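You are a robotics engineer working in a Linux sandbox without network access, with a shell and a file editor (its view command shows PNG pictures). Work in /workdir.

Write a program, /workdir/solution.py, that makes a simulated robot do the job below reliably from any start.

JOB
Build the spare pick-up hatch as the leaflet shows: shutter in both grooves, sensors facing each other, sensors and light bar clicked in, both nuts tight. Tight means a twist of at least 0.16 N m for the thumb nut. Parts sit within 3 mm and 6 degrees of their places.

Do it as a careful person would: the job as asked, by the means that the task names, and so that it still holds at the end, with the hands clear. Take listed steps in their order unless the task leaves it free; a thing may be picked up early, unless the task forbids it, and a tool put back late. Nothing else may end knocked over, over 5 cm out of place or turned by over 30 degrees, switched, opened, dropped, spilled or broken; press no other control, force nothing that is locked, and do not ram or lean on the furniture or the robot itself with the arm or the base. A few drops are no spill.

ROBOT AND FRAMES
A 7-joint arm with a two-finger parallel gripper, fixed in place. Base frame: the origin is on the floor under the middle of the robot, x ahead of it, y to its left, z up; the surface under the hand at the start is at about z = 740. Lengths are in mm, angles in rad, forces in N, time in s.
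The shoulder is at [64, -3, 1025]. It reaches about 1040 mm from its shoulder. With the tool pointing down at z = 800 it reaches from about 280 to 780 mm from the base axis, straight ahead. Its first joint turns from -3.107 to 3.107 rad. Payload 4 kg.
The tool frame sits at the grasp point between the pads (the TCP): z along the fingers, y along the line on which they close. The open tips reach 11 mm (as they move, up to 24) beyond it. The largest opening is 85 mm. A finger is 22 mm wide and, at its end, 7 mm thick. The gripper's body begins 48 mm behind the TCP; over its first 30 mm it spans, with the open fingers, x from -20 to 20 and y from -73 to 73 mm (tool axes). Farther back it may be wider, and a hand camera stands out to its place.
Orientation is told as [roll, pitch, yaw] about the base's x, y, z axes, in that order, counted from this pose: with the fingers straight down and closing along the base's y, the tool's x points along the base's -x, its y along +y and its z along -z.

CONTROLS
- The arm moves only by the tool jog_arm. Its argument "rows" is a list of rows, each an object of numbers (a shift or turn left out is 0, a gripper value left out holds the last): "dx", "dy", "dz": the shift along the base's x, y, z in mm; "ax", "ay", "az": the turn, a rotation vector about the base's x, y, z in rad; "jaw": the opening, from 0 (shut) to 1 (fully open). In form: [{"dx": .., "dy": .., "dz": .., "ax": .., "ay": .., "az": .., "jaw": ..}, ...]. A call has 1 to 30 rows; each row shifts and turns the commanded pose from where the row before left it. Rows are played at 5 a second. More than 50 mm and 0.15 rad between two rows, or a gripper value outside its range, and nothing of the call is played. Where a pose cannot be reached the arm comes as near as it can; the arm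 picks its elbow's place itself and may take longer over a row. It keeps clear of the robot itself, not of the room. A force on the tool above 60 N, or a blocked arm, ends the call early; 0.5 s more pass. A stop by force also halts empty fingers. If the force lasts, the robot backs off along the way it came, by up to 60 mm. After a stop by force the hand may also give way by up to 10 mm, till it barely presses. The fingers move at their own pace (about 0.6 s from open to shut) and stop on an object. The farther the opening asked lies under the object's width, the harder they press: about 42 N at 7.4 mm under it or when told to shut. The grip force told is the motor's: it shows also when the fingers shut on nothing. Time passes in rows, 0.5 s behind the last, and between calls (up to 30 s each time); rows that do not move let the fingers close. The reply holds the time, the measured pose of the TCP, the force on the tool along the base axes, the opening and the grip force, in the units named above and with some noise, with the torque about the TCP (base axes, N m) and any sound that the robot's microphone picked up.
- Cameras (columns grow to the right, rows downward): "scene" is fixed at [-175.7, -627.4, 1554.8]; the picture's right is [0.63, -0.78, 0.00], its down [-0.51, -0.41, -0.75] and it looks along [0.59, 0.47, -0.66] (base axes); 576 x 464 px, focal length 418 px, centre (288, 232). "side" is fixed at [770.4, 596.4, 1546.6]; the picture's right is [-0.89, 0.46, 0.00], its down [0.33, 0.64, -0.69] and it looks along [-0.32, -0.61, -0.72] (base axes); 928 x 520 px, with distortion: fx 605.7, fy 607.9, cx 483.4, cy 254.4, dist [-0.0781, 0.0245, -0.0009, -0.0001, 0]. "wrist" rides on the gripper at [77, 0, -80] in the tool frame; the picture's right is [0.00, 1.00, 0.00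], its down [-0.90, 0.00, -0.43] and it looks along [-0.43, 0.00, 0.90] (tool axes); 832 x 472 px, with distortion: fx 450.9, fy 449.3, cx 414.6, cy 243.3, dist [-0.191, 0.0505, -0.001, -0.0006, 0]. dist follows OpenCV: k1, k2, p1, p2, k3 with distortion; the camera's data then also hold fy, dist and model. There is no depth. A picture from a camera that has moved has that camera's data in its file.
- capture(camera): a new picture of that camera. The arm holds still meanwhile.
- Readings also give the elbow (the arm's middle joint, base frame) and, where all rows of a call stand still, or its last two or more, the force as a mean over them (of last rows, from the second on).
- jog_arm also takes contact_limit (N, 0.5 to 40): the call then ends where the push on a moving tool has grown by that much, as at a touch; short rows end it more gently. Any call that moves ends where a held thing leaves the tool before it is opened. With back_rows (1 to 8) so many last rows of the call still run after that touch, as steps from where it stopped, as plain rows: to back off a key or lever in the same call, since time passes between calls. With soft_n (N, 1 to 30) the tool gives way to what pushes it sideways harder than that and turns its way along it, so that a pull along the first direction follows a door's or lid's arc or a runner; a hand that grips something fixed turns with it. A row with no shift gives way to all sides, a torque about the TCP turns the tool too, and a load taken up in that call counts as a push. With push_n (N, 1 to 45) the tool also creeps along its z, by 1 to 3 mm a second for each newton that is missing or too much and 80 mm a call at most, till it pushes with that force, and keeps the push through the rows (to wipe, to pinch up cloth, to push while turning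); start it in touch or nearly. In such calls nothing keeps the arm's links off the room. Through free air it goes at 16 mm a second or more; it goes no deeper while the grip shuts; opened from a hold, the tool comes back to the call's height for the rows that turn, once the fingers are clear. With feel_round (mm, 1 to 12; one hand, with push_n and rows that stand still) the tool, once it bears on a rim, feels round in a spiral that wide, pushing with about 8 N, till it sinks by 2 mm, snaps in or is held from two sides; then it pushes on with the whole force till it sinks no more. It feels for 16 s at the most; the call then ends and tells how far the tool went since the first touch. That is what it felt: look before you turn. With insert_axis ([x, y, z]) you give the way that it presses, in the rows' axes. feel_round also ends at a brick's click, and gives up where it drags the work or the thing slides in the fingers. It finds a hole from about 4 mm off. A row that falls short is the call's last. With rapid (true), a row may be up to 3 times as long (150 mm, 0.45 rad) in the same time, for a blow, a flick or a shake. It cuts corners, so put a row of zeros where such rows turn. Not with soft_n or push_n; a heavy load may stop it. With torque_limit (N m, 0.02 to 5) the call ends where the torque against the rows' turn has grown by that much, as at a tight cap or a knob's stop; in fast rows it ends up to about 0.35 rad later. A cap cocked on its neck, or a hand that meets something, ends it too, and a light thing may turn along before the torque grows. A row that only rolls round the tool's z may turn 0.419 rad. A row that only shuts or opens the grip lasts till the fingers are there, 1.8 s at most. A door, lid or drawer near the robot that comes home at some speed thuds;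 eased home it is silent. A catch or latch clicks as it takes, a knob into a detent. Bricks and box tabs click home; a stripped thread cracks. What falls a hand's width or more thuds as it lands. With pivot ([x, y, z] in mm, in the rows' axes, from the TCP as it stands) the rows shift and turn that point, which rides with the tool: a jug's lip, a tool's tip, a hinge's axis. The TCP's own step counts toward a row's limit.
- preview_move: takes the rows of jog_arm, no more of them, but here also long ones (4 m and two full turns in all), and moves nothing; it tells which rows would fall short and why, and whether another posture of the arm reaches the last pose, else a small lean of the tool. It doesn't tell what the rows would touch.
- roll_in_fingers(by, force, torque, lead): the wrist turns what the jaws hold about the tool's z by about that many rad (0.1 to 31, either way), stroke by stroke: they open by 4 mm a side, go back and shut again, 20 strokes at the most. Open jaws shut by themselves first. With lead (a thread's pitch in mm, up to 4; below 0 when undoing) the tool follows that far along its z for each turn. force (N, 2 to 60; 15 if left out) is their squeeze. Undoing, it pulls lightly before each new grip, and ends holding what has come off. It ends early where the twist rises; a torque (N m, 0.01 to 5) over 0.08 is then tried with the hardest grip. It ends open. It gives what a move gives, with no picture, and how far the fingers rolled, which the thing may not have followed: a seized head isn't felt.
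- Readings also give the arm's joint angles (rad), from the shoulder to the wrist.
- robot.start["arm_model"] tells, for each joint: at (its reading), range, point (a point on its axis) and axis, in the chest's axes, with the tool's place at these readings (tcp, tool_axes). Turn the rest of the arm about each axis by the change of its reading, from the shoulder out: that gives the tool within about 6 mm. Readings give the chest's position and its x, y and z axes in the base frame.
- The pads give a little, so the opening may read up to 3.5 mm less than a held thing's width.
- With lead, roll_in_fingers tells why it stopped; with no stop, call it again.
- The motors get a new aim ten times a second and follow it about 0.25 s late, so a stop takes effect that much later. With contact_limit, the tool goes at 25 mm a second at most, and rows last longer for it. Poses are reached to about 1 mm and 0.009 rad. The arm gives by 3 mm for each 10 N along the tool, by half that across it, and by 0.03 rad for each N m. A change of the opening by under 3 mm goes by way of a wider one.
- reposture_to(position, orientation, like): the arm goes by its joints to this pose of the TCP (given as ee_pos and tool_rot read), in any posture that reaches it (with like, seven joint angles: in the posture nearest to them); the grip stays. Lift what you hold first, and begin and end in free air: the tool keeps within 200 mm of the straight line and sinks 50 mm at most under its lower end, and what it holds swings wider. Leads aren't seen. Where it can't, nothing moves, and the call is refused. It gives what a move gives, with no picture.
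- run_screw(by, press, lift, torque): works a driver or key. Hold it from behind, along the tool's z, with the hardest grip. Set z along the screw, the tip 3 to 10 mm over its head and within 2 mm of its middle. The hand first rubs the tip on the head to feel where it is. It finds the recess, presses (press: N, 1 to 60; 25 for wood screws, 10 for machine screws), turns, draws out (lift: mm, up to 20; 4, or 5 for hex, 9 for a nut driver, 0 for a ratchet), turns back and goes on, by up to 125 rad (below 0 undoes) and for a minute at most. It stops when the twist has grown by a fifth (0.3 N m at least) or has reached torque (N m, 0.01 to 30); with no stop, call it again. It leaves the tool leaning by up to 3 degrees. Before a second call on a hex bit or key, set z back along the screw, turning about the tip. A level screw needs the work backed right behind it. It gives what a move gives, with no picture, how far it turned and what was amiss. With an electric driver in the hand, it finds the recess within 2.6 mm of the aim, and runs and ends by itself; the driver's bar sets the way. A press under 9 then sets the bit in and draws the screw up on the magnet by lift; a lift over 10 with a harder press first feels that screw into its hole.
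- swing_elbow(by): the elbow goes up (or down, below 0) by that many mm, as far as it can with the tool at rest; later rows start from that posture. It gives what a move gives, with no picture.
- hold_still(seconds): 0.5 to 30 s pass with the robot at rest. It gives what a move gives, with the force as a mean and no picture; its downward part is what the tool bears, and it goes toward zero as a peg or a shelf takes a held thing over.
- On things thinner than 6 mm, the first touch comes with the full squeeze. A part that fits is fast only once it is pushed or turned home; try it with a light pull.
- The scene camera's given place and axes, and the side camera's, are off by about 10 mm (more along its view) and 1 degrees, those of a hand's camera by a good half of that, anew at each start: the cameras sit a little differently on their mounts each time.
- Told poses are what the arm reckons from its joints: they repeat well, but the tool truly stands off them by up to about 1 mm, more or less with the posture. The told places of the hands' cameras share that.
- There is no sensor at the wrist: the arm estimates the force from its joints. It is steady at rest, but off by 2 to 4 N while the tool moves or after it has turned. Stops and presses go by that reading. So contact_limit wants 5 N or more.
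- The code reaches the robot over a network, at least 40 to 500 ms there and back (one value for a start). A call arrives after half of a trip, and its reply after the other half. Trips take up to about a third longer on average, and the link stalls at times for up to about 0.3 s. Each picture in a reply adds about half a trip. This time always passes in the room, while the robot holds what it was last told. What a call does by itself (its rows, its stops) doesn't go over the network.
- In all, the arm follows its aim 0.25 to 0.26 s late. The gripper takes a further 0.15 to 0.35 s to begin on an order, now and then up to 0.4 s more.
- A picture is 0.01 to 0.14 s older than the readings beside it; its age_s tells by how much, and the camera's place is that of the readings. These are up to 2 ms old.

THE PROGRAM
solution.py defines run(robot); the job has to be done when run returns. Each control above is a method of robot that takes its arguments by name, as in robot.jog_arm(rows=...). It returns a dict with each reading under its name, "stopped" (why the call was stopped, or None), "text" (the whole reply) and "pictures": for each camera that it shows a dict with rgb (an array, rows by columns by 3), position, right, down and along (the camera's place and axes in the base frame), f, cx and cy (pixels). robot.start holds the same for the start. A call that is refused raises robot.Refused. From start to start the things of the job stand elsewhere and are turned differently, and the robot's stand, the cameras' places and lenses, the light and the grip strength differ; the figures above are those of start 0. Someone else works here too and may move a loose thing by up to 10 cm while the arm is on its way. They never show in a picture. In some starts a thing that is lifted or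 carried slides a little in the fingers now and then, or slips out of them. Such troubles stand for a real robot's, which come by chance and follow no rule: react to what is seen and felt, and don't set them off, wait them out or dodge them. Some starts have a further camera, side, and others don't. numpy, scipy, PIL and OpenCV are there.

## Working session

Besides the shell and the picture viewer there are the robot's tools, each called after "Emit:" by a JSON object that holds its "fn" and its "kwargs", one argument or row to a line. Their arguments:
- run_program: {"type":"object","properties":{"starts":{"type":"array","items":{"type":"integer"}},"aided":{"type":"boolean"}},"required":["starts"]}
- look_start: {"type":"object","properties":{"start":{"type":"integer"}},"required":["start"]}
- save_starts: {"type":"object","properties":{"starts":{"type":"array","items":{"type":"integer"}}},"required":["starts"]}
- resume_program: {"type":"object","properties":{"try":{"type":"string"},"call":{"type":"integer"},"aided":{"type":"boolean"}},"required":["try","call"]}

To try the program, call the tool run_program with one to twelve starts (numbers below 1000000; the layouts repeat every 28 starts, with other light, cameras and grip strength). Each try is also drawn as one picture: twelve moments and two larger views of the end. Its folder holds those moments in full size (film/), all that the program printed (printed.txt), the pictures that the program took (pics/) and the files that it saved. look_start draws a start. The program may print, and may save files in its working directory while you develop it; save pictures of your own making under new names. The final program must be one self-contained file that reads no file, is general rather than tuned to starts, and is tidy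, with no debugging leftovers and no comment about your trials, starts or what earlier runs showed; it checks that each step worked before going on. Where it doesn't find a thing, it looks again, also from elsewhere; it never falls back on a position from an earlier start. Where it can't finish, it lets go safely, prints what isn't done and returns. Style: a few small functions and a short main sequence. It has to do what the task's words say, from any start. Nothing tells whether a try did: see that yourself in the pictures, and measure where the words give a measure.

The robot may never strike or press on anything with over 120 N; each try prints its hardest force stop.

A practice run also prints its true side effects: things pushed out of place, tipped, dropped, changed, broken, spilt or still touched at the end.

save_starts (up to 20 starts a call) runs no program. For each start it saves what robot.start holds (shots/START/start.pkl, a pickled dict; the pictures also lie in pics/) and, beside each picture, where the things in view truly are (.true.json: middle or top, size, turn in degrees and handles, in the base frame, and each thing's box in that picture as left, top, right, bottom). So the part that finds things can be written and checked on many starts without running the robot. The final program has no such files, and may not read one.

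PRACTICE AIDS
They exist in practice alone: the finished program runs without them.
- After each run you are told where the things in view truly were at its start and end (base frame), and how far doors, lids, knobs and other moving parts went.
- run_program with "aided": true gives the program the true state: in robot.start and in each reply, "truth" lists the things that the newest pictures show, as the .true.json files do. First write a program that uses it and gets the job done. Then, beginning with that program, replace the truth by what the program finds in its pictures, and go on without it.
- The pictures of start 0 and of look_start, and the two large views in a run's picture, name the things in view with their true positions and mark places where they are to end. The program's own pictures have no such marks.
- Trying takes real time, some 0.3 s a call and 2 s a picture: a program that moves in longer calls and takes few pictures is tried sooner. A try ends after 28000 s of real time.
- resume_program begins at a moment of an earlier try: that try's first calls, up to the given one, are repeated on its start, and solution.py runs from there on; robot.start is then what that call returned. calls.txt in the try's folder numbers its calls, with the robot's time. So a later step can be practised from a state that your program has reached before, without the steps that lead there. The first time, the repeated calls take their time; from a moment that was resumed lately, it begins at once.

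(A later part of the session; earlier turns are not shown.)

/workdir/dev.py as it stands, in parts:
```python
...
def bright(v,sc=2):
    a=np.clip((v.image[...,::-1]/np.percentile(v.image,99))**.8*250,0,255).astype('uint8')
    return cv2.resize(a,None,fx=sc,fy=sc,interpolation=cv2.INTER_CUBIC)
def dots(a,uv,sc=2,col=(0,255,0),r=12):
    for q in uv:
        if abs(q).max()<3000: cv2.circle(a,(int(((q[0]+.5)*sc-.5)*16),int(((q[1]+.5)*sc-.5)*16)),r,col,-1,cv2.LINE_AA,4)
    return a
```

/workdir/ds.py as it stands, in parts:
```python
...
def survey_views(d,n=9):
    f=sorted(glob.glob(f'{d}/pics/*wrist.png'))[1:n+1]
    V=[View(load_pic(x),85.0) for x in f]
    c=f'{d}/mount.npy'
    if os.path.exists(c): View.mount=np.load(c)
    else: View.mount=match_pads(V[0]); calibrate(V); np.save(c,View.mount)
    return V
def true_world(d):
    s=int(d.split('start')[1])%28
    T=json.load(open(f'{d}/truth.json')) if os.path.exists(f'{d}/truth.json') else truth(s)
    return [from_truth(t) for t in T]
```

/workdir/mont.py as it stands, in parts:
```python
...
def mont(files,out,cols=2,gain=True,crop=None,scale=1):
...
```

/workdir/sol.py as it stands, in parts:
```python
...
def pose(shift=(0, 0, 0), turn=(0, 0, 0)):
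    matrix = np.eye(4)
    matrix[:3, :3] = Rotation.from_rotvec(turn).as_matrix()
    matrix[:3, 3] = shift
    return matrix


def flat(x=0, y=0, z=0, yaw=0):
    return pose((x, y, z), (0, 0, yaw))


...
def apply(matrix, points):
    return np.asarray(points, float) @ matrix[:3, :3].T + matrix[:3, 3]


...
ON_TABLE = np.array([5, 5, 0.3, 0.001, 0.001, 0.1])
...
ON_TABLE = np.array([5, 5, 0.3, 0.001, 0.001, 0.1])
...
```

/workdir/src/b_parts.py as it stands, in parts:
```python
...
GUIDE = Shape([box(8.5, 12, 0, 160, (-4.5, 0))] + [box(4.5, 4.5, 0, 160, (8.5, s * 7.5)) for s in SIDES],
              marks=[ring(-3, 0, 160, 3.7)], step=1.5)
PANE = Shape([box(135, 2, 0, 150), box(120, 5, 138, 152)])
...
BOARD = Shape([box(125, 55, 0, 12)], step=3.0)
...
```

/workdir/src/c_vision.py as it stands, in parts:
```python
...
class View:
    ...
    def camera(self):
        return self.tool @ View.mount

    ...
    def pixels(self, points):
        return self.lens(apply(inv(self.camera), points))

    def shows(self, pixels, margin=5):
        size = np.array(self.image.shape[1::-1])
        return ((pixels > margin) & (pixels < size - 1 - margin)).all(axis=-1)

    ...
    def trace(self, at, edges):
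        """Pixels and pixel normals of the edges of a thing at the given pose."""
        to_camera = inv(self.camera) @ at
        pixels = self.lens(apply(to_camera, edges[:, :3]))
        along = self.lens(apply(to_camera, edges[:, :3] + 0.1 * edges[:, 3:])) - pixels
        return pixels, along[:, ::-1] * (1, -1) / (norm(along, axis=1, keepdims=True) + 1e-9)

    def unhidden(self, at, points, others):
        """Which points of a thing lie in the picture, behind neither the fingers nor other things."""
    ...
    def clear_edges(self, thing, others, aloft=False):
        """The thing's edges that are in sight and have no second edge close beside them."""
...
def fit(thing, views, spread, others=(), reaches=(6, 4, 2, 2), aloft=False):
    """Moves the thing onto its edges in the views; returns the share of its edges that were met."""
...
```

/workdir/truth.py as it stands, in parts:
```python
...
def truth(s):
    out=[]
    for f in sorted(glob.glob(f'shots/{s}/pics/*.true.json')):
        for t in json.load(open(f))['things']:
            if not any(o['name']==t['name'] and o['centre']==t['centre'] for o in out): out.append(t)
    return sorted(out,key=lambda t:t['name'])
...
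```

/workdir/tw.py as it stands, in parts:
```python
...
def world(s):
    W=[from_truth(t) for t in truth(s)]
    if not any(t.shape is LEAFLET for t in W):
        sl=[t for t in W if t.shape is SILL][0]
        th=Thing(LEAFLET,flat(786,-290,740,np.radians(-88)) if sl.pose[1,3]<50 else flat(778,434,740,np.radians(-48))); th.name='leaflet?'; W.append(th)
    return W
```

```bash
cd /workdir; cat x_log.py x2.py tw.py ds.py t5.py t2.py cat.sh last.sh
```

```text
import time as _time
np.set_printoptions(precision=2,suppress=True,linewidth=200)
class Logged:
    def __init__(s,robot,verbose=True): s.r=robot; s.n=0; s.start=robot.start; s.Refused=robot.Refused; s.verbose=verbose; s.truth={}; s.keep(robot.start); s.pics=0; s.wall={}; s.t0=_time.time()
    def keep(s,r):
        for t in r.get('truth',[]):
            L=s.truth.setdefault(t['name'],[]); L[:]=[o for o in L if np.hypot(*np.subtract(o['centre'],t['centre'])[:2])>5 and t['name'] in('cup rail','door guide','thumb nut')]+[t]
        s.last=r.get('truth',[])
    def __getattr__(s,name):
        f=getattr(s.r,name)
        def call(**kw):
            t0=_time.time(); r=f(**kw); s.n+=1; s.keep(r); s.wall[name]=s.wall.get(name,0)+_time.time()-t0
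            if name=='capture': s.pics+=1; return r
            extra=[l for l in r['text'].split('\n') if l.split(':')[0] not in('time','ee_pos','tool_rot','wrist_force','ft_torque','finger_gap','grip_force','joint angles','elbow','chest position','chest axes','truth') and not l.startswith('joints allow')]
            extra=[l for l in extra if not l.startswith('mean force')]
            if s.verbose or extra:
                k={a:b for a,b in kw.items() if a not in('rows','position','orientation','like')}
                print(f'   #{s.n}',name[:4],len(kw.get('rows',[])),k if k else '',r.get('time'),r.get('ee_pos'),'F',r.get('wrist_force'),'T',r.get('ft_torque'),'gap',r.get('finger_gap'),r.get('grip_force'),*extra)
            return r
        return call
def show(T): return np.r_[T[:3,3],Rotation.from_matrix(T[:3,:3]).as_rotvec()*1000].round(1)
def nm(t): return t.kind.name if t.kind else 'sill' if t.shape is SILL else 'other'
_refit=Bench.refit
def refit(self,thing,view,*a,**k):
    old=thing.pose; s=_refit(self,thing,view,*a,**k)
    print(f'  pic{self.arm.robot.pics} fit',nm(thing),'held' if thing is self.held else '',f'{s:.2f}',show(inv(old)@thing.pose)); return s
Bench.refit=refit
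NAMES={'beam sender':'sender','beam receiver':'receiver','shutter pane':'shutter'}
def from_truth(t):
    n=NAMES.get(t['name'],t['name']); x,y,_=t['centre']; yaw=np.radians(t['yaw'])+{'cup rail':PI/2,'receiver':PI}.get(n,0)
    at=flat(x,y,t['foot_top_z'][0],yaw)
    if n in('sender','receiver'): at=at@flat(-1.5)
    sh={'hatch sill':SILL,'parts board':BOARD,'hatch leaflet':LEAFLET}.get(n) or KINDS[n].shape
    return Thing(sh,at,KINDS.get(n))
def survey_pose(bearing,radius=540,height=1180):
    cam=flat(*SHOULDER[:2],0,bearing)@flat(radius,0,height,PI/2)@OUTWARD@flat(yaw=PI/2)
    return cam@inv(TOLD_MOUNT)
def aided_survey(b):
    arm=b.arm; p=arm.robot.start.get('pictures',{}).get('scene') or arm.robot.capture(camera='scene')['pictures']['scene']; o,a=np.array(p['position']),np.array(p['along']); q=o+a*(740-o[2])/a[2]-SHOULDER
    mid=min(np.arctan2(q[1],q[0]),np.radians(38)); views=[]
    arm.open_to(85); arm.move(leaned_into_reach(raised(arm.aim,max(0,1100-arm.aim[2,3]))))
    for i,bearing in enumerate(mid+np.radians(np.arange(-64,65,16))):
        g=survey_pose(bearing)
        if i==0: arm.unwind(g)
        else: arm.glide(swing(to_polar(arm.aim),to_polar(g)))
        views.append(arm.look())
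    b.things=[from_truth(t) for L in arm.robot.truth.values() for t in L]
    b.sill=[t for t in b.things if t.shape is SILL][0]
    View.mount=match_pads(views[0]); calibrate(views)
    near=sorted(views,key=lambda v:norm(v.camera[:2,3]-b.sill.pose[:2,3]))[:3]
    print('sill',fit(b.sill,near,ON_TABLE,(),(8,5,3,2)),calibrate(near,b.sill),show(b.sill.pose),show(inv(TOLD_MOUNT)@View.mount),len(b.things))
    b.sill.pose=flat(*b.sill.pose[:3,3],np.arctan2(b.sill.pose[1,0],b.sill.pose[0,0]))
    for t in b.things:
        if t is not b.sill: t.pose=raised(t.pose,b.sill.pose[2,3]-740)
    for t in b.things:
        for seats in t.kind.seats if t.kind else ():
            for x in seats:
                d=step_between(b.sill.pose@x,t.pose)
                if norm(d[:3])<4 and norm(d[3:])<.4: t.seat=x
    return views
def run(robot):
    robot=Logged(robot,False)
    try: go(robot)
    finally: print('wall',_time.time()-robot.t0,robot.wall,'cpu',_time.process_time())
def go(robot):
    b=Bench(robot); arm=b.arm
    aided_survey(b)
    for k in list(KINDS.values())[4:]:
        for seats in k.seats:
            if any(t.seat is x for t in b.things for x in seats): continue
            p=[t for t in b.things if t.kind is k and t.seat is None][0]
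            g,goal=plan_grip(p,b.things,[b.sill.pose@x for x in seats],grips_by_cost(k,[k.offset],[0] if k.shape is NUT else range(-40,41,5)))
            seat=inv(b.sill.pose)@goal
            print('==',k.name,g.pitch,g.width,'call',robot.n)
            b.take(p,g); print('  gap',arm.gap,show(g.tool@b.hold))
            b.travel(raised(goal,k.entry+8)@inv(b.hold))
            b.line_up(seat,k.entry+4)
            robot.verbose=True
            if k.entry>20:
                t=arm.feel_to(raised(b.sill.pose@seat,k.entry-6)@inv(b.hold),6,1)
                print('  height',b.height_over(seat),show(inv(b.sill.pose@seat)@arm.pose@b.hold))
                if t: b.refit_held(b.look()); return
            arm.feel_to(raised(b.sill.pose@seat,-3)@inv(b.hold),8,1.5 if k.entry<30 else 4)
            print('  height',b.height_over(seat),show(inv(b.sill.pose@seat)@arm.pose@b.hold))
            if k.shape is NUT:
                b.look()
                for i in range(3):
                    arm.note(robot.roll_in_fingers(by=25,force=20,torque=0.22,lead=1.0),True); b.look()
                    print('  truth',[(t['name'],t['centre'],t['yaw']) for t in robot.last if t['name']=='thumb nut'])
                return
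            robot.verbose=False
            b.release(); p.seat=seat; p.pose=b.sill.pose@seat
            v=b.look(); b.refit(b.sill,v); b.refit(p,v,np.array([1,1,3,.02,.02,.05]))
            print('  truth',[(t['name'],show(inv(b.sill.pose)@from_truth(t).pose)) for t in robot.last if NAMES.get(t['name'],t['name'])==k.name])
from sol import *
from truth import truth
np.set_printoptions(precision=2,suppress=True,linewidth=200)
KINDS={k.name:k for k in PARTS}
NAMES={'beam sender':'sender','beam receiver':'receiver','shutter pane':'shutter'}
def from_truth(t):
    n=NAMES.get(t['name'],t['name']); x,y,_=t['centre']; yaw=np.radians(t['yaw'])+{'cup rail':PI/2,'receiver':PI}.get(n,0)
    at=flat(x,y,t['foot_top_z'][0],yaw)
    if n in('sender','receiver'): at=at@flat(-1.5)
    sh={'hatch sill':SILL,'parts board':BOARD,'hatch leaflet':LEAFLET}.get(n) or KINDS[n].shape
    th=Thing(sh,at,KINDS.get(n)); th.name=n; return th
def world(s):
    W=[from_truth(t) for t in truth(s)]
    if not any(t.shape is LEAFLET for t in W):
        sl=[t for t in W if t.shape is SILL][0]
        th=Thing(LEAFLET,flat(786,-290,740,np.radians(-88)) if sl.pose[1,3]<50 else flat(778,434,740,np.radians(-48))); th.name='leaflet?'; W.append(th)
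    return W
from tw import *
from dev import *
import json,re
def survey_views(d,n=9):
    f=sorted(glob.glob(f'{d}/pics/*wrist.png'))[1:n+1]
    V=[View(load_pic(x),85.0) for x in f]
    c=f'{d}/mount.npy'
    if os.path.exists(c): View.mount=np.load(c)
    else: View.mount=match_pads(V[0]); calibrate(V); np.save(c,View.mount)
    return V
def true_world(d):
    s=int(d.split('start')[1])%28
    T=json.load(open(f'{d}/truth.json')) if os.path.exists(f'{d}/truth.json') else truth(s)
    return [from_truth(t) for t in T]
from ds import *
import sol,time
LOG=[]
_fit=sol.fit
for d in sys.argv[1:]:
    V=survey_views(d); W=true_world(d); eyes=np.array([v.camera[:2,3] for v in V]); t0=time.time()
    S=Survey(V,740.3,eyes.min(0)-(300,300),eyes.max(0)+(500,330)); K=[]; o=[]
    by={k.name:k for k in PARTS}
    for k in [BASE,*FIXTURES]+[by[n] for n in('door guide','door guide','shutter','head bar','bay grid','light bar','cup rail','cup rail','sender','receiver','thumb nut','thumb nut')]:
        th=S.find(k,K)
        if th is None: o.append(k.name+':NONE'); continue
        su=fit(th,V,ON_TABLE,K,(2,)); K.append(th)
        e=min([(norm((th.pose-w.pose)[:2,3]),np.degrees(step_between(th.pose,w.pose)[5])) for w in W if w.shape is k.shape and (k.shape is not SENSOR or w.kind is k)]+[(999,0)])
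        bad=e[0]>4 or (abs(e[1])>4 and k.shape in(SILL,SENSOR,GUIDE,LEAFLET))
        o.append(f'{k.name.split()[-1]}:{su:.2f}'+(f'!!({e[0]:.0f},{e[1]:.0f})' if bad and e[0]<999 else '?' if bad else ''))
    print(d,f'{time.time()-t0:.0f}s',*o,flush=True)
from tw import *
import time
for s in range(28):
    W=world(s); out=[]; sill=[t for t in W if t.shape is SILL][0]; t0=time.time()
    for k in KINDS.values():
        for seats in k.seats:
            p=[t for t in W if t.kind is k and t.seat is None][0]
            g,goal=plan_grip(p,W,[sill.pose@x for x in seats],grips_by_cost(k,[k.offset],[0] if k.shape is NUT else range(-40,41,5)))
            if g is None: out.append(k.name+':NONE'); goal=sill.pose@seats[0]
            else:
                o=[t for t in W if t is not p]; r=room_to_rise(p.pose@g.tool,g.opening,o),room_to_rise(goal@g.tool,g.width+9,o)
                if g.pitch or min(r)<4 or g.opening-g.width<20: out.append(f'{k.name}:p{np.degrees(g.pitch):.0f},w{g.width:.0f}+{g.opening-g.width:.0f},r{r[0]:.0f}/{r[1]:.0f}')
            p.pose,p.seat=goal,1
    print(s,f'{time.time()-t0:.0f}s',*out)
cat src/[a-y]_*.py > sol.py
cat $(ls -d runs/* | tail -${2:-1} | head -1)/printed.txt | sed -e 's/; the commanded pose.*//' -e 's/the force on the tool changed by as much as was asked/touch/' | cut -c1-${1:-200}
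```

View /workdir/start0/pics/000_scene.png

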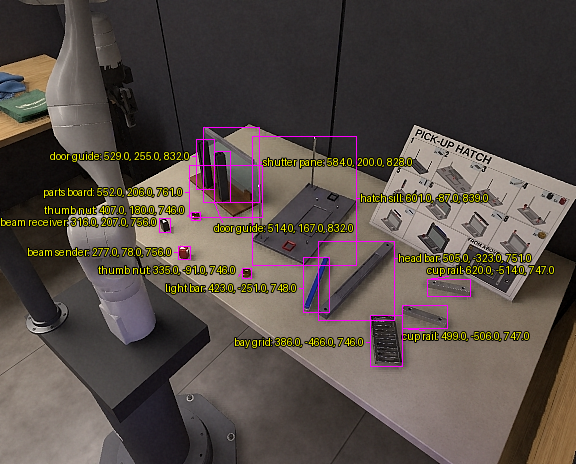

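```bash
cd /workdir; cat truth.py dev.py mont.py; ls runs; ls runs/012_start5 runs/012_start5/pics | head -50; ls v | head -50; python -c "
from truth import truth
for t in truth(0): print(t)"
```

```text
import json,glob,pickle,sys
import numpy as np
def truth(s):
    out=[]
    for f in sorted(glob.glob(f'shots/{s}/pics/*.true.json')):
        for t in json.load(open(f))['things']:
            if not any(o['name']==t['name'] and o['centre']==t['centre'] for o in out): out.append(t)
    return sorted(out,key=lambda t:t['name'])
if __name__=='__main__':
    for s in range(28):
        try: d=pickle.load(open(f'shots/{s}/start.pkl','rb'))
        except: continue
        print('##',s,d['ee_pos'],d['tool_rot'],list(d['pictures']),d['pictures']['scene']['position'],d['chest position'])
        print('  '+'; '.join(f"{t['name']} {t['centre'][0]:.0f},{t['centre'][1]:.0f} y{t['yaw']:.0f}" for t in truth(s)))
import glob,json,pickle,sys,os
import numpy as np, cv2
np.set_printoptions(precision=2,suppress=True,linewidth=200)
def load_pic(f):
    p=json.load(open(f[:-4]+'.json')); p={k:(np.array(v) if isinstance(v,list) else v) for k,v in p.items()}
    p['rgb']=cv2.imread(f)[...,::-1].copy(); return p
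def bright(v,sc=2):
    a=np.clip((v.image[...,::-1]/np.percentile(v.image,99))**.8*250,0,255).astype('uint8')
    return cv2.resize(a,None,fx=sc,fy=sc,interpolation=cv2.INTER_CUBIC)
def dots(a,uv,sc=2,col=(0,255,0),r=12):
    for q in uv:
        if abs(q).max()<3000: cv2.circle(a,(int(((q[0]+.5)*sc-.5)*16),int(((q[1]+.5)*sc-.5)*16)),r,col,-1,cv2.LINE_AA,4)
    return a
import sys,cv2,numpy as np
def mont(files,out,cols=2,gain=True,crop=None,scale=1):
    ims=[]
    for f in files:
        a=cv2.imread(f) if isinstance(f,str) else f
        if crop: a=a[crop[1]:crop[3],crop[0]:crop[2]]
        if gain: a=np.clip((a/np.percentile(a,99))**0.7*250,0,255).astype('uint8')
        if scale!=1: a=cv2.resize(a,None,fx=scale,fy=scale,interpolation=cv2.INTER_CUBIC if scale>1 else cv2.INTER_AREA)
        ims.append(a)
    h=max(i.shape[0] for i in ims); w=max(i.shape[1] for i in ims)
    rows=(len(ims)+cols-1)//cols
    W=np.zeros((rows*h,cols*w,3),'uint8')
    for k,i in enumerate(ims): W[k//cols*h:k//cols*h+i.shape[0],k%cols*w:k%cols*w+i.shape[1]]=i
    cv2.imwrite(out,W)
if __name__=='__main__':
    mont(sys.argv[3:],sys.argv[1],int(sys.argv[2]))
003_start21
004_start9
005_start24
006_start0
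007_start9
008_start9
009_start13
010_start13
011_start13
012_start0
012_start1
012_start10
012_start11
012_start12
012_start16
012_start22
012_start24
012_start25
012_start5
runs/012_start5:
calls.txt
film
film.png
mount.npy
pics
printed.txt
solution.py
truth.json

runs/012_start5/pics:
000_scene.json
000_scene.png
000_side.json
000_side.png
000_wrist.json
000_wrist.png
005_wrist.json
005_wrist.png
007_wrist.json
007_wrist.png
009_wrist.json
009_wrist.png
012_wrist.json
012_wrist.png
014_wrist.json
014_wrist.png
016_wrist.json
016_wrist.png
019_wrist.json
019_wrist.png
021_wrist.json
021_wrist.png
023_wrist.json
023_wrist.png
a.png
b.png
c.png
d.png
leafs.png
scenes.png
{'name': 'bay grid', 'centre': [386.0, -466.0, 746.0], 'size': [120.0, 56.0, 12.0], 'yaw': 36.0, 'tilt': 0, 'foot_top_z': [740.0, 752.0], 'box': [370, 315, 402, 366]}
{'name': 'beam receiver', 'centre': [316.0, 207.0, 756.0], 'size': [25.0, 18.0, 32.0], 'yaw': -104.0, 'tilt': 0, 'foot_top_z': [740.0, 772.0], 'box': [159, 218, 170, 232]}
{'name': 'beam sender', 'centre': [277.0, 78.0, 756.0], 'size': [25.0, 18.0, 32.0], 'yaw': -63.0, 'tilt': 0, 'foot_top_z': [740.0, 772.0], 'box': [178, 246, 190, 259]}
{'name': 'cup rail', 'centre': [620.0, -514.0, 747.0], 'size': [16.0, 100.0, 15.0], 'yaw': -156.0, 'tilt': 0, 'foot_top_z': [740.0, 755.0], 'box': [427, 279, 470, 296]}
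{'name': 'cup rail', 'centre': [499.0, -506.0, 747.0], 'size': [16.0, 100.0, 15.0], 'yaw': -165.0, 'tilt': 0, 'foot_top_z': [740.0, 755.0], 'box': [402, 305, 447, 328]}
{'name': 'door guide', 'centre': [529.0, 255.0, 832.0], 'size': [26.0, 24.0, 160.0], 'yaw': -180.0, 'tilt': 0, 'foot_top_z': [752.0, 912.0], 'box': [196, 139, 214, 189]}
{'name': 'door guide', 'centre': [514.0, 167.0, 832.0], 'size': [26.0, 24.0, 160.0], 'yaw': 160.0, 'tilt': 0, 'foot_top_z': [752.0, 912.0], 'box': [214, 151, 230, 202]}
{'name': 'hatch sill', 'centre': [601.0, -87.0, 839.0], 'size': [316.0, 170.0, 197.0], 'yaw': 7.0, 'tilt': 0, 'foot_top_z': [740.0, 937.0], 'box': [252, 136, 356, 265]}
{'name': 'head bar', 'centre': [505.0, -323.0, 751.0], 'size': [310.0, 26.0, 23.0], 'yaw': -1.0, 'tilt': 0, 'foot_top_z': [740.0, 763.0], 'box': [318, 241, 394, 320]}
{'name': 'light bar', 'centre': [423.0, -251.0, 748.0], 'size': [180.0, 14.0, 17.0], 'yaw': -161.0, 'tilt': 0, 'foot_top_z': [740.0, 757.0], 'box': [303, 257, 329, 312]}
{'name': 'parts board', 'centre': [552.0, 206.0, 761.0], 'size': [250.0, 110.0, 42.0], 'yaw': -100.0, 'tilt': 0, 'foot_top_z': [740.0, 782.0], 'box': [189, 165, 262, 217]}
{'name': 'shutter pane', 'centre': [584.0, 200.0, 828.0], 'size': [270.0, 10.0, 152.0], 'yaw': -100.0, 'tilt': 1, 'foot_top_z': [752.0, 904.0], 'box': [203, 127, 259, 202]}
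{'name': 'thumb nut', 'centre': [335.0, -91.0, 746.0], 'size': [24.0, 23.0, 12.0], 'yaw': 136.0, 'tilt': 0, 'foot_top_z': [740.0, 752.0], 'box': [242, 268, 251, 278]}
{'name': 'thumb nut', 'centre': [407.0, 180.0, 746.0], 'size': [24.0, 23.0, 12.0], 'yaw': 57.0, 'tilt': 0, 'foot_top_z': [740.0, 752.0], 'box': [191, 212, 200, 220]}
```

```bash
cd /workdir; cat > t6.py <<'E'
from tw import *
for s in range(28):
    W=world(s); b=[t for t in W if t.shape is BOARD]
    if not b: print(s,'no board'); continue
    b=b[0]; o=[]
    for t in W:
        if t.shape in (GUIDE,PANE):
            r=inv(b.pose)@t.pose; o.append(f"{t.name[:5]} {r[0,3]:.0f},{r[1,3]:.0f},{np.degrees(np.arctan2(r[1,0],r[0,0])):.0f}")
    print(s,b.pose[:2,3],f'{np.degrees(np.arctan2(b.pose[1,0],b.pose[0,0])):.0f}',*o,sep=' | ')
E
python t6.py
cat > t7.py <<'E'
from ds import *
from mont import mont
ims=[]
for d in sys.argv[1:]:
    V=survey_views(d); W=true_world(d); p=[t for t in W if t.shape is PANE][0]; b=[t for t in W if t.shape is BOARD][0]
    v=min(V,key=lambda v:norm(v.pixels(apply(b.pose,[(0,0,60)]))[0]-v.centre))
    a=bright(v,2)
    for t in (p,b): dots(a,v.trace(t.pose,v.clear_edges(t,[]))[0][::2],2,r=12)
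    c=(v.pixels(apply(b.pose,[(0,0,60)]))[0]*2).astype(int); x0,y0=np.clip(c-(400,330),0,(1664-800,944-660))
    ims.append(a[y0:y0+660,x0:x0+800])
mont(ims,'v/a.png',2,gain=False)
E
python t7.py runs/012_start0 runs/012_start5 runs/012_start10 runs/012_start22
```

```text
0 | [552. 206.] | -100 | door  -44,-31,-80 | door  45,-31,-100 | shutt 0,33,0
1 | [142. 608.] | -62 | door  -45,-31,-80 | door  44,-32,-100 | shutt 0,33,-0
2 | [126. 546.] | -41 | door  -45,-31,-80 | door  44,-31,-100 | shutt -1,33,-0
3 no board
4 | [146. 629.] | -37 | door  -44,-31,-80 | door  44,-30,-100 | shutt -0,34,-0
5 no board
6 | [240. 609.] | -60 | door  -44,-31,-80 | door  44,-31,-100 | shutt 0,32,0
7 no board
8 no board
9 no board
10 no board
11 | [531. 243.] | -100 | door  -44,-31,-80 | door  44,-31,-100 | shutt -1,32,0
12 | [280. 584.] | -19 | door  -44,-31,-80 | door  44,-30,-100 | shutt -1,34,0
13 no board
14 no board
15 | [615. 205.] | -103 | door  -44,-32,-80 | door  45,-31,-100 | shutt 1,33,-0
16 no board
17 no board
18 no board
19 | [311. 584.] | -26 | door  -45,-31,-80 | door  44,-32,-100 | shutt -0,32,-0
20 | [557. 226.] | -115 | door  -44,-31,-80 | door  45,-31,-100 | shutt 0,33,0
21 | [532. 296.] | -83 | door  -45,-32,-80 | door  45,-31,-100 | shutt -1,33,0
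22 | [316. 621.] | -65 | door  -44,-31,-80 | door  45,-31,-100 | shutt -0,33,-0
23 no board
24 no board
25 no board
26 no board
27 | [238. 519.] | -64 | door  -45,-30,-80 | door  44,-31,-100 | shutt -0,34,0
```

View /workdir/v/a.png

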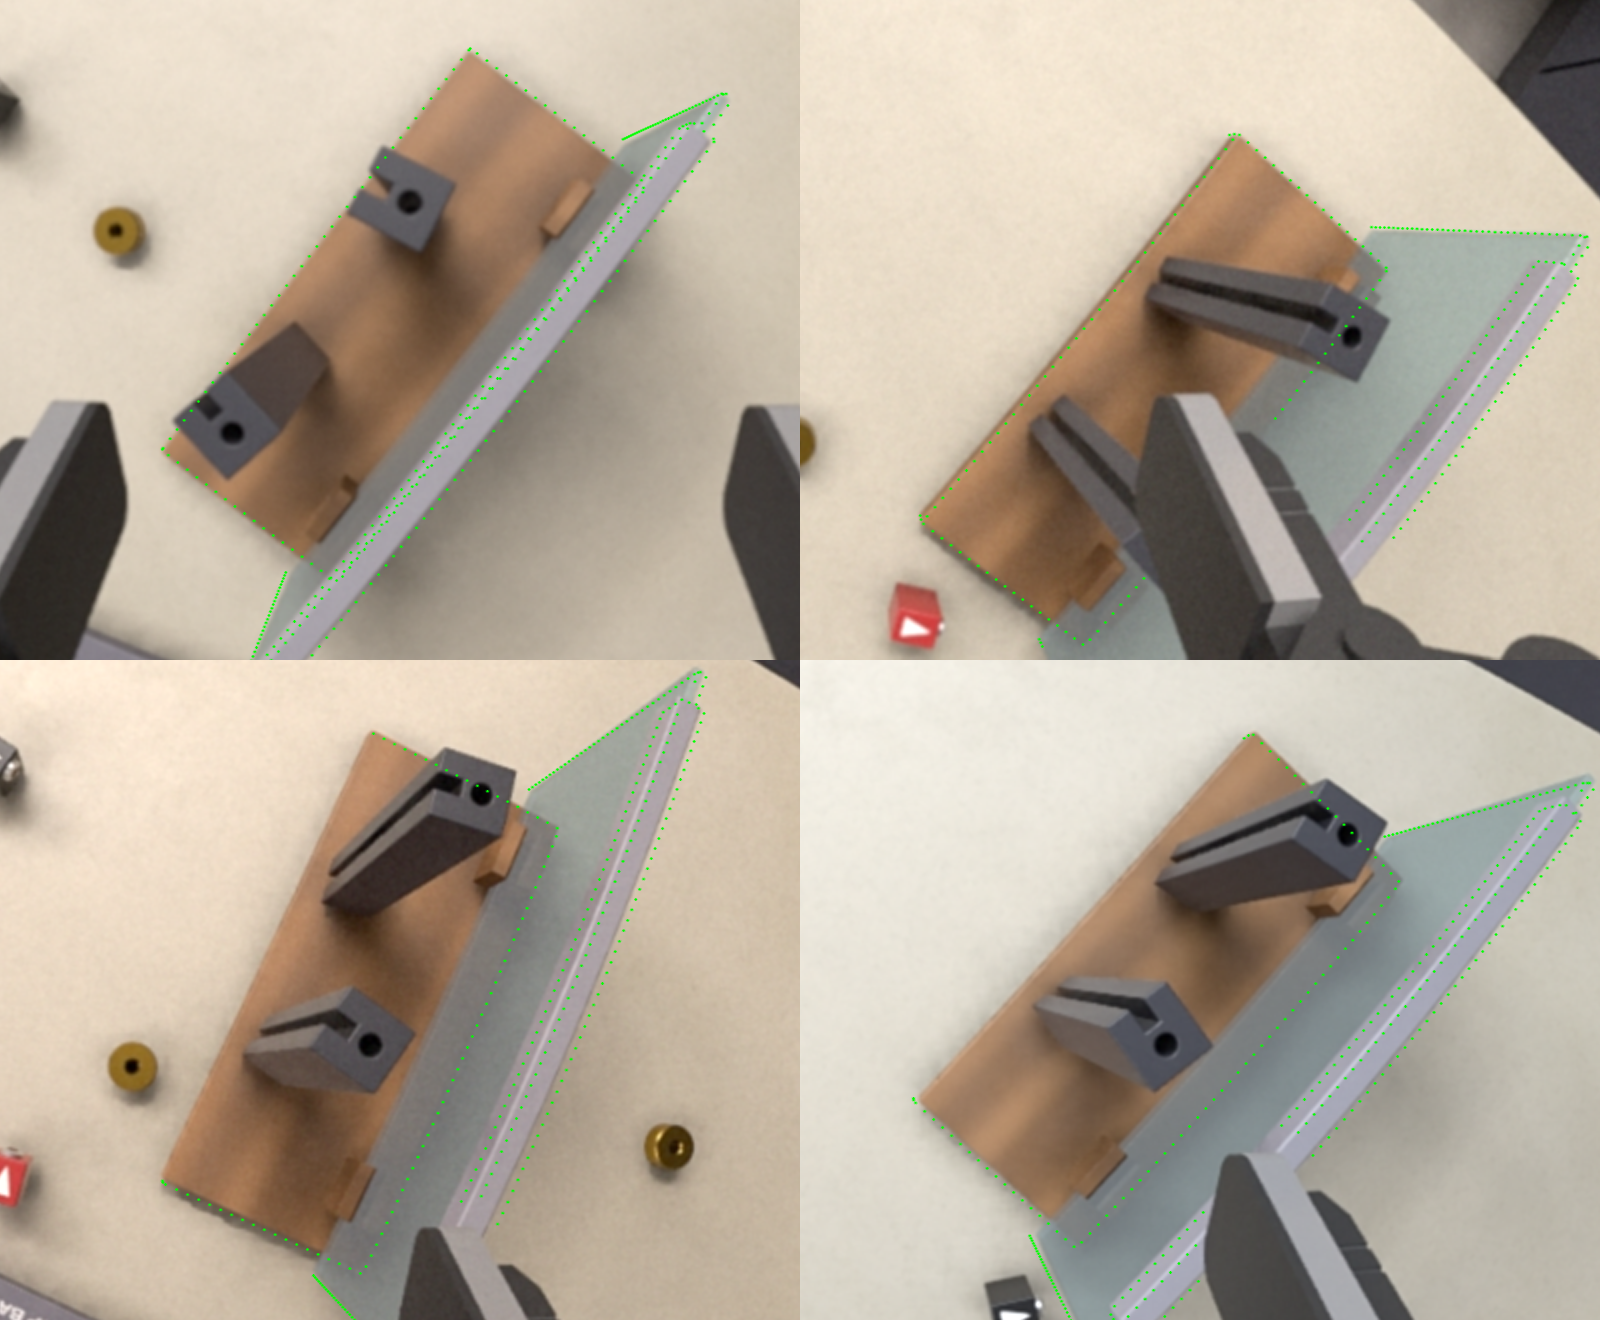

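```bash
cd /workdir; cat > t7.py <<'E'
from ds import *
from mont import mont
ims=[]
for d in sys.argv[1:]:
    V=survey_views(d); W=true_world(d); p=[t for t in W if t.shape is PANE][0]; b=[t for t in W if t.shape is BOARD][0]
    for e in (-125,125):
        P=apply(p.pose,[(e,0,145)])
        L=[v for v in V if v.unhidden(np.eye(4),P,[]).all() and v.shows(v.pixels(P),40).all()]
        for v in sorted(L,key=lambda v:abs(apply(inv(p.pose),v.camera[:3,3])[1]))[:2]:
            a=bright(v,6); c=(v.pixels(P)[0]*6).astype(int); x0,y0=np.clip(c-200,0,(832*6-400,472*6-400))
            im=a[y0:y0+400,x0:x0+400].copy(); cv2.putText(im,str(apply(inv(p.pose),v.camera[:3,3]).round()),(3,20),0,.6,(0,0,255),2); ims.append(im)
mont(ims,'v/a.png',4,gain=False)
E
python t7.py runs/012_start0 runs/012_start5 runs/012_start10 runs/012_start22 runs/012_start11; ls runs/; grep -l . runs/00[3-8]*/calls.txt | xargs wc -l
```

```text
003_start21
004_start9
005_start24
006_start0
007_start9
008_start9
009_start13
010_start13
011_start13
012_start0
012_start1
012_start10
012_start11
012_start12
012_start16
012_start22
012_start24
012_start25
012_start5
  20 runs/003_start21/calls.txt
 161 runs/004_start9/calls.txt
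 105 runs/006_start0/calls.txt
   2 runs/007_start9/calls.txt
 124 runs/008_start9/calls.txt
 412 total
```

View /workdir/v/a.png

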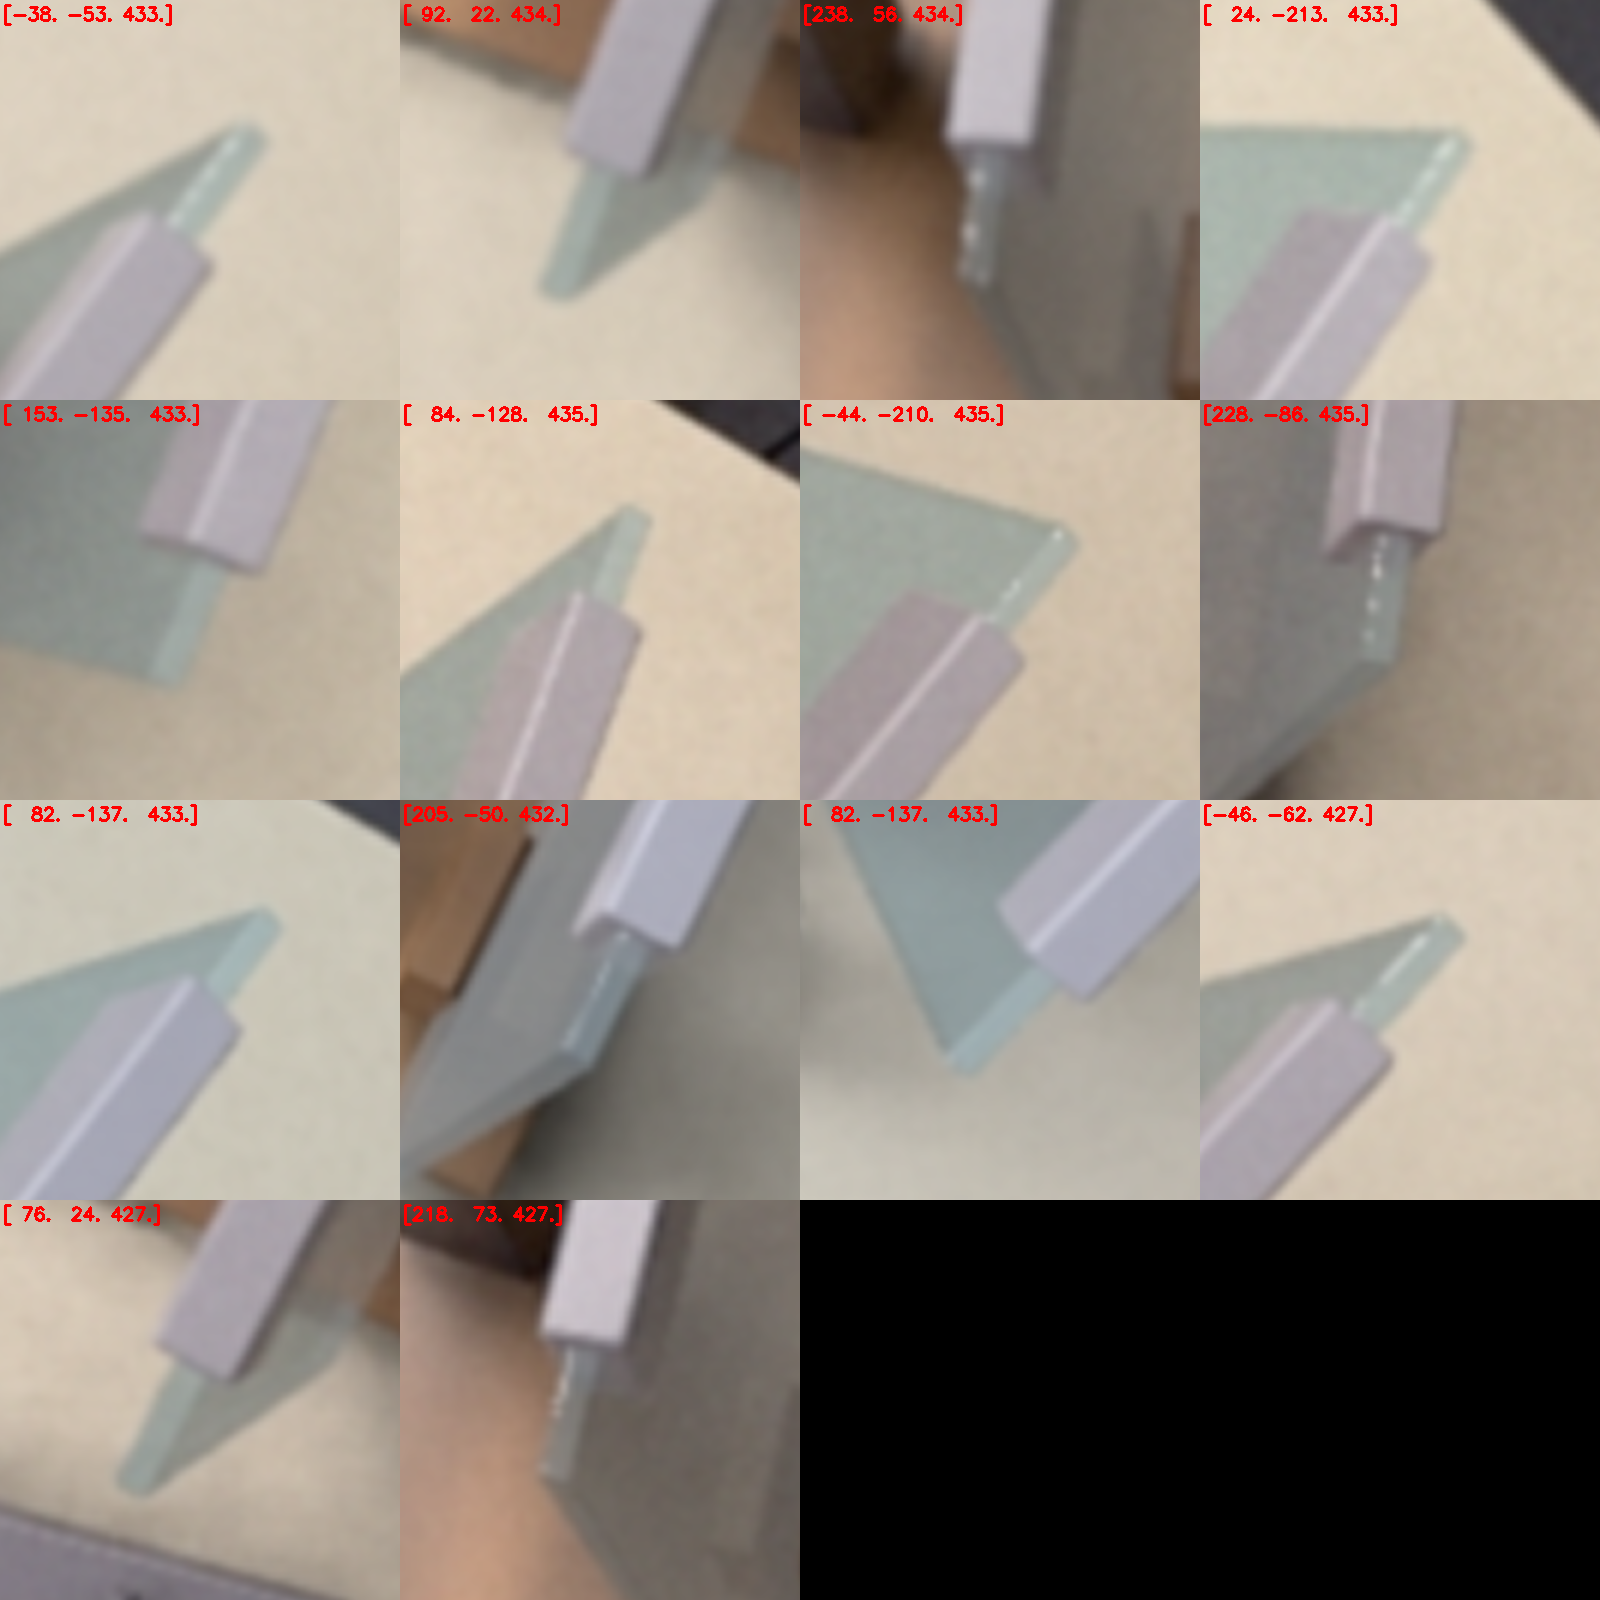

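```bash
cd /workdir; cat > t7.py <<'E'
from ds import *
from mont import mont
ims=[]
for d in sys.argv[1:]:
    V=survey_views(d); W=true_world(d); p=[t for t in W if t.shape is PANE][0]; b=[t for t in W if t.shape is BOARD][0]
    G=[t for t in W if t.shape is GUIDE]
    b0,p0=b.pose.copy(),p.pose.copy()
    sb=fit(b,V,ON_TABLE,G+[p],(5,3,2))
    p.pose=b.pose@flat(0,32,12)
    sp=fit(p,V,np.array([3,2,.5,.02,.002,.02]),G,(6,4,3,2))
    sh=lambda T:np.r_[T[:3,3],Rotation.from_matrix(T[:3,:3]).as_rotvec()*1000].round(1)
    print(d,f'{sb:.2f}',sh(inv(b0)@b.pose),f'{sp:.2f}',sh(inv(b.pose)@p.pose),sh(inv(p0)@p.pose@flat(z=76)))
    for e in (-125,125):
        P=apply(p.pose,[(e,0,145)])
        L=[v for v in V if v.unhidden(np.eye(4),P,[]).all() and v.shows(v.pixels(P),40).all()]
        for v in sorted(L,key=lambda v:abs(apply(inv(p.pose),v.camera[:3,3])[1]))[:1]:
            a=bright(v,6); dots(a,v.trace(p.pose,v.clear_edges(p,[]))[0],6,r=24); c=(v.pixels(P)[0]*6).astype(int); x0,y0=np.clip(c-200,0,(832*6-400,472*6-400))
            im=a[y0:y0+400,x0:x0+400].copy(); ims.append(im)
mont(ims[:12],'v/a.png',4,gain=False)
E
python t7.py runs/012_start*
```

```text
runs/012_start0 0.97 [ 0.9 -0.  -0.   0.  -0.1  1. ] 0.93 [ 0.1 35.4 12.  27.   0.3 -0.3] [ 0.6  0.7 76.  27.1  0.2  0.7]
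runs/012_start1 0.96 [-0.2 -1.7 -0.   0.1  0.  -4.8] 0.90 [ 0.4 35.4 11.5 25.2  0.7 -1.1] [ 0.1 -1.  75.4 25.3  0.7 -5.9]
runs/012_start10 0.86 [-1.6 -2.4 -0.1  0.  -0.1  0.4] 0.97 [ 0.6 35.8 11.6 23.7  0.7 -6.8] [-1.  -0.9 75.5 23.7  0.7 -6.4]
runs/012_start11 0.98 [ 0.  -1.7 -0.   0.  -0.   4.3] 0.92 [ 0.1 35.3 12.  26.2  1.  -2. ] [ 0.7 -0.8 76.  26.2  1.   2.3]
runs/012_start12 1.00 [-0.  -1.7 -0.1  0.  -0.   8.5] 0.97 [ 0.2 35.4 11.9 23.3  0.1 -2.3] [ 0.9 -1.6 75.8 23.3  0.1  6.2]
runs/012_start16 0.95 [-0.4 -2.5 -0.   0.  -0.1  3.4] 0.93 [ 0.8 35.5 11.7 22.   1.5 -1.4] [-0.2 -1.7 75.7 22.   1.4  2. ]
runs/012_start22 0.99 [-1.9  0.3 -0.   0.1  0.   6.8] 0.90 [ 0.5 35.3 11.7 27.4  1.1 -1.3] [-1.5  0.4 75.7 27.4  1.2  5.6]Traceback (most recent call last):
  File "/workdir/t7.py", line 5, in <module>
    V=survey_views(d); W=true_world(d); p=[t for t in W if t.shape is PANE][0]; b=[t for t in W if t.shape is BOARD][0]
                                                                                  ~~~~~~~~~~~~~~~~~~~~~~~~~~~~~~~~~~^^^
IndexError: list index out of range
```

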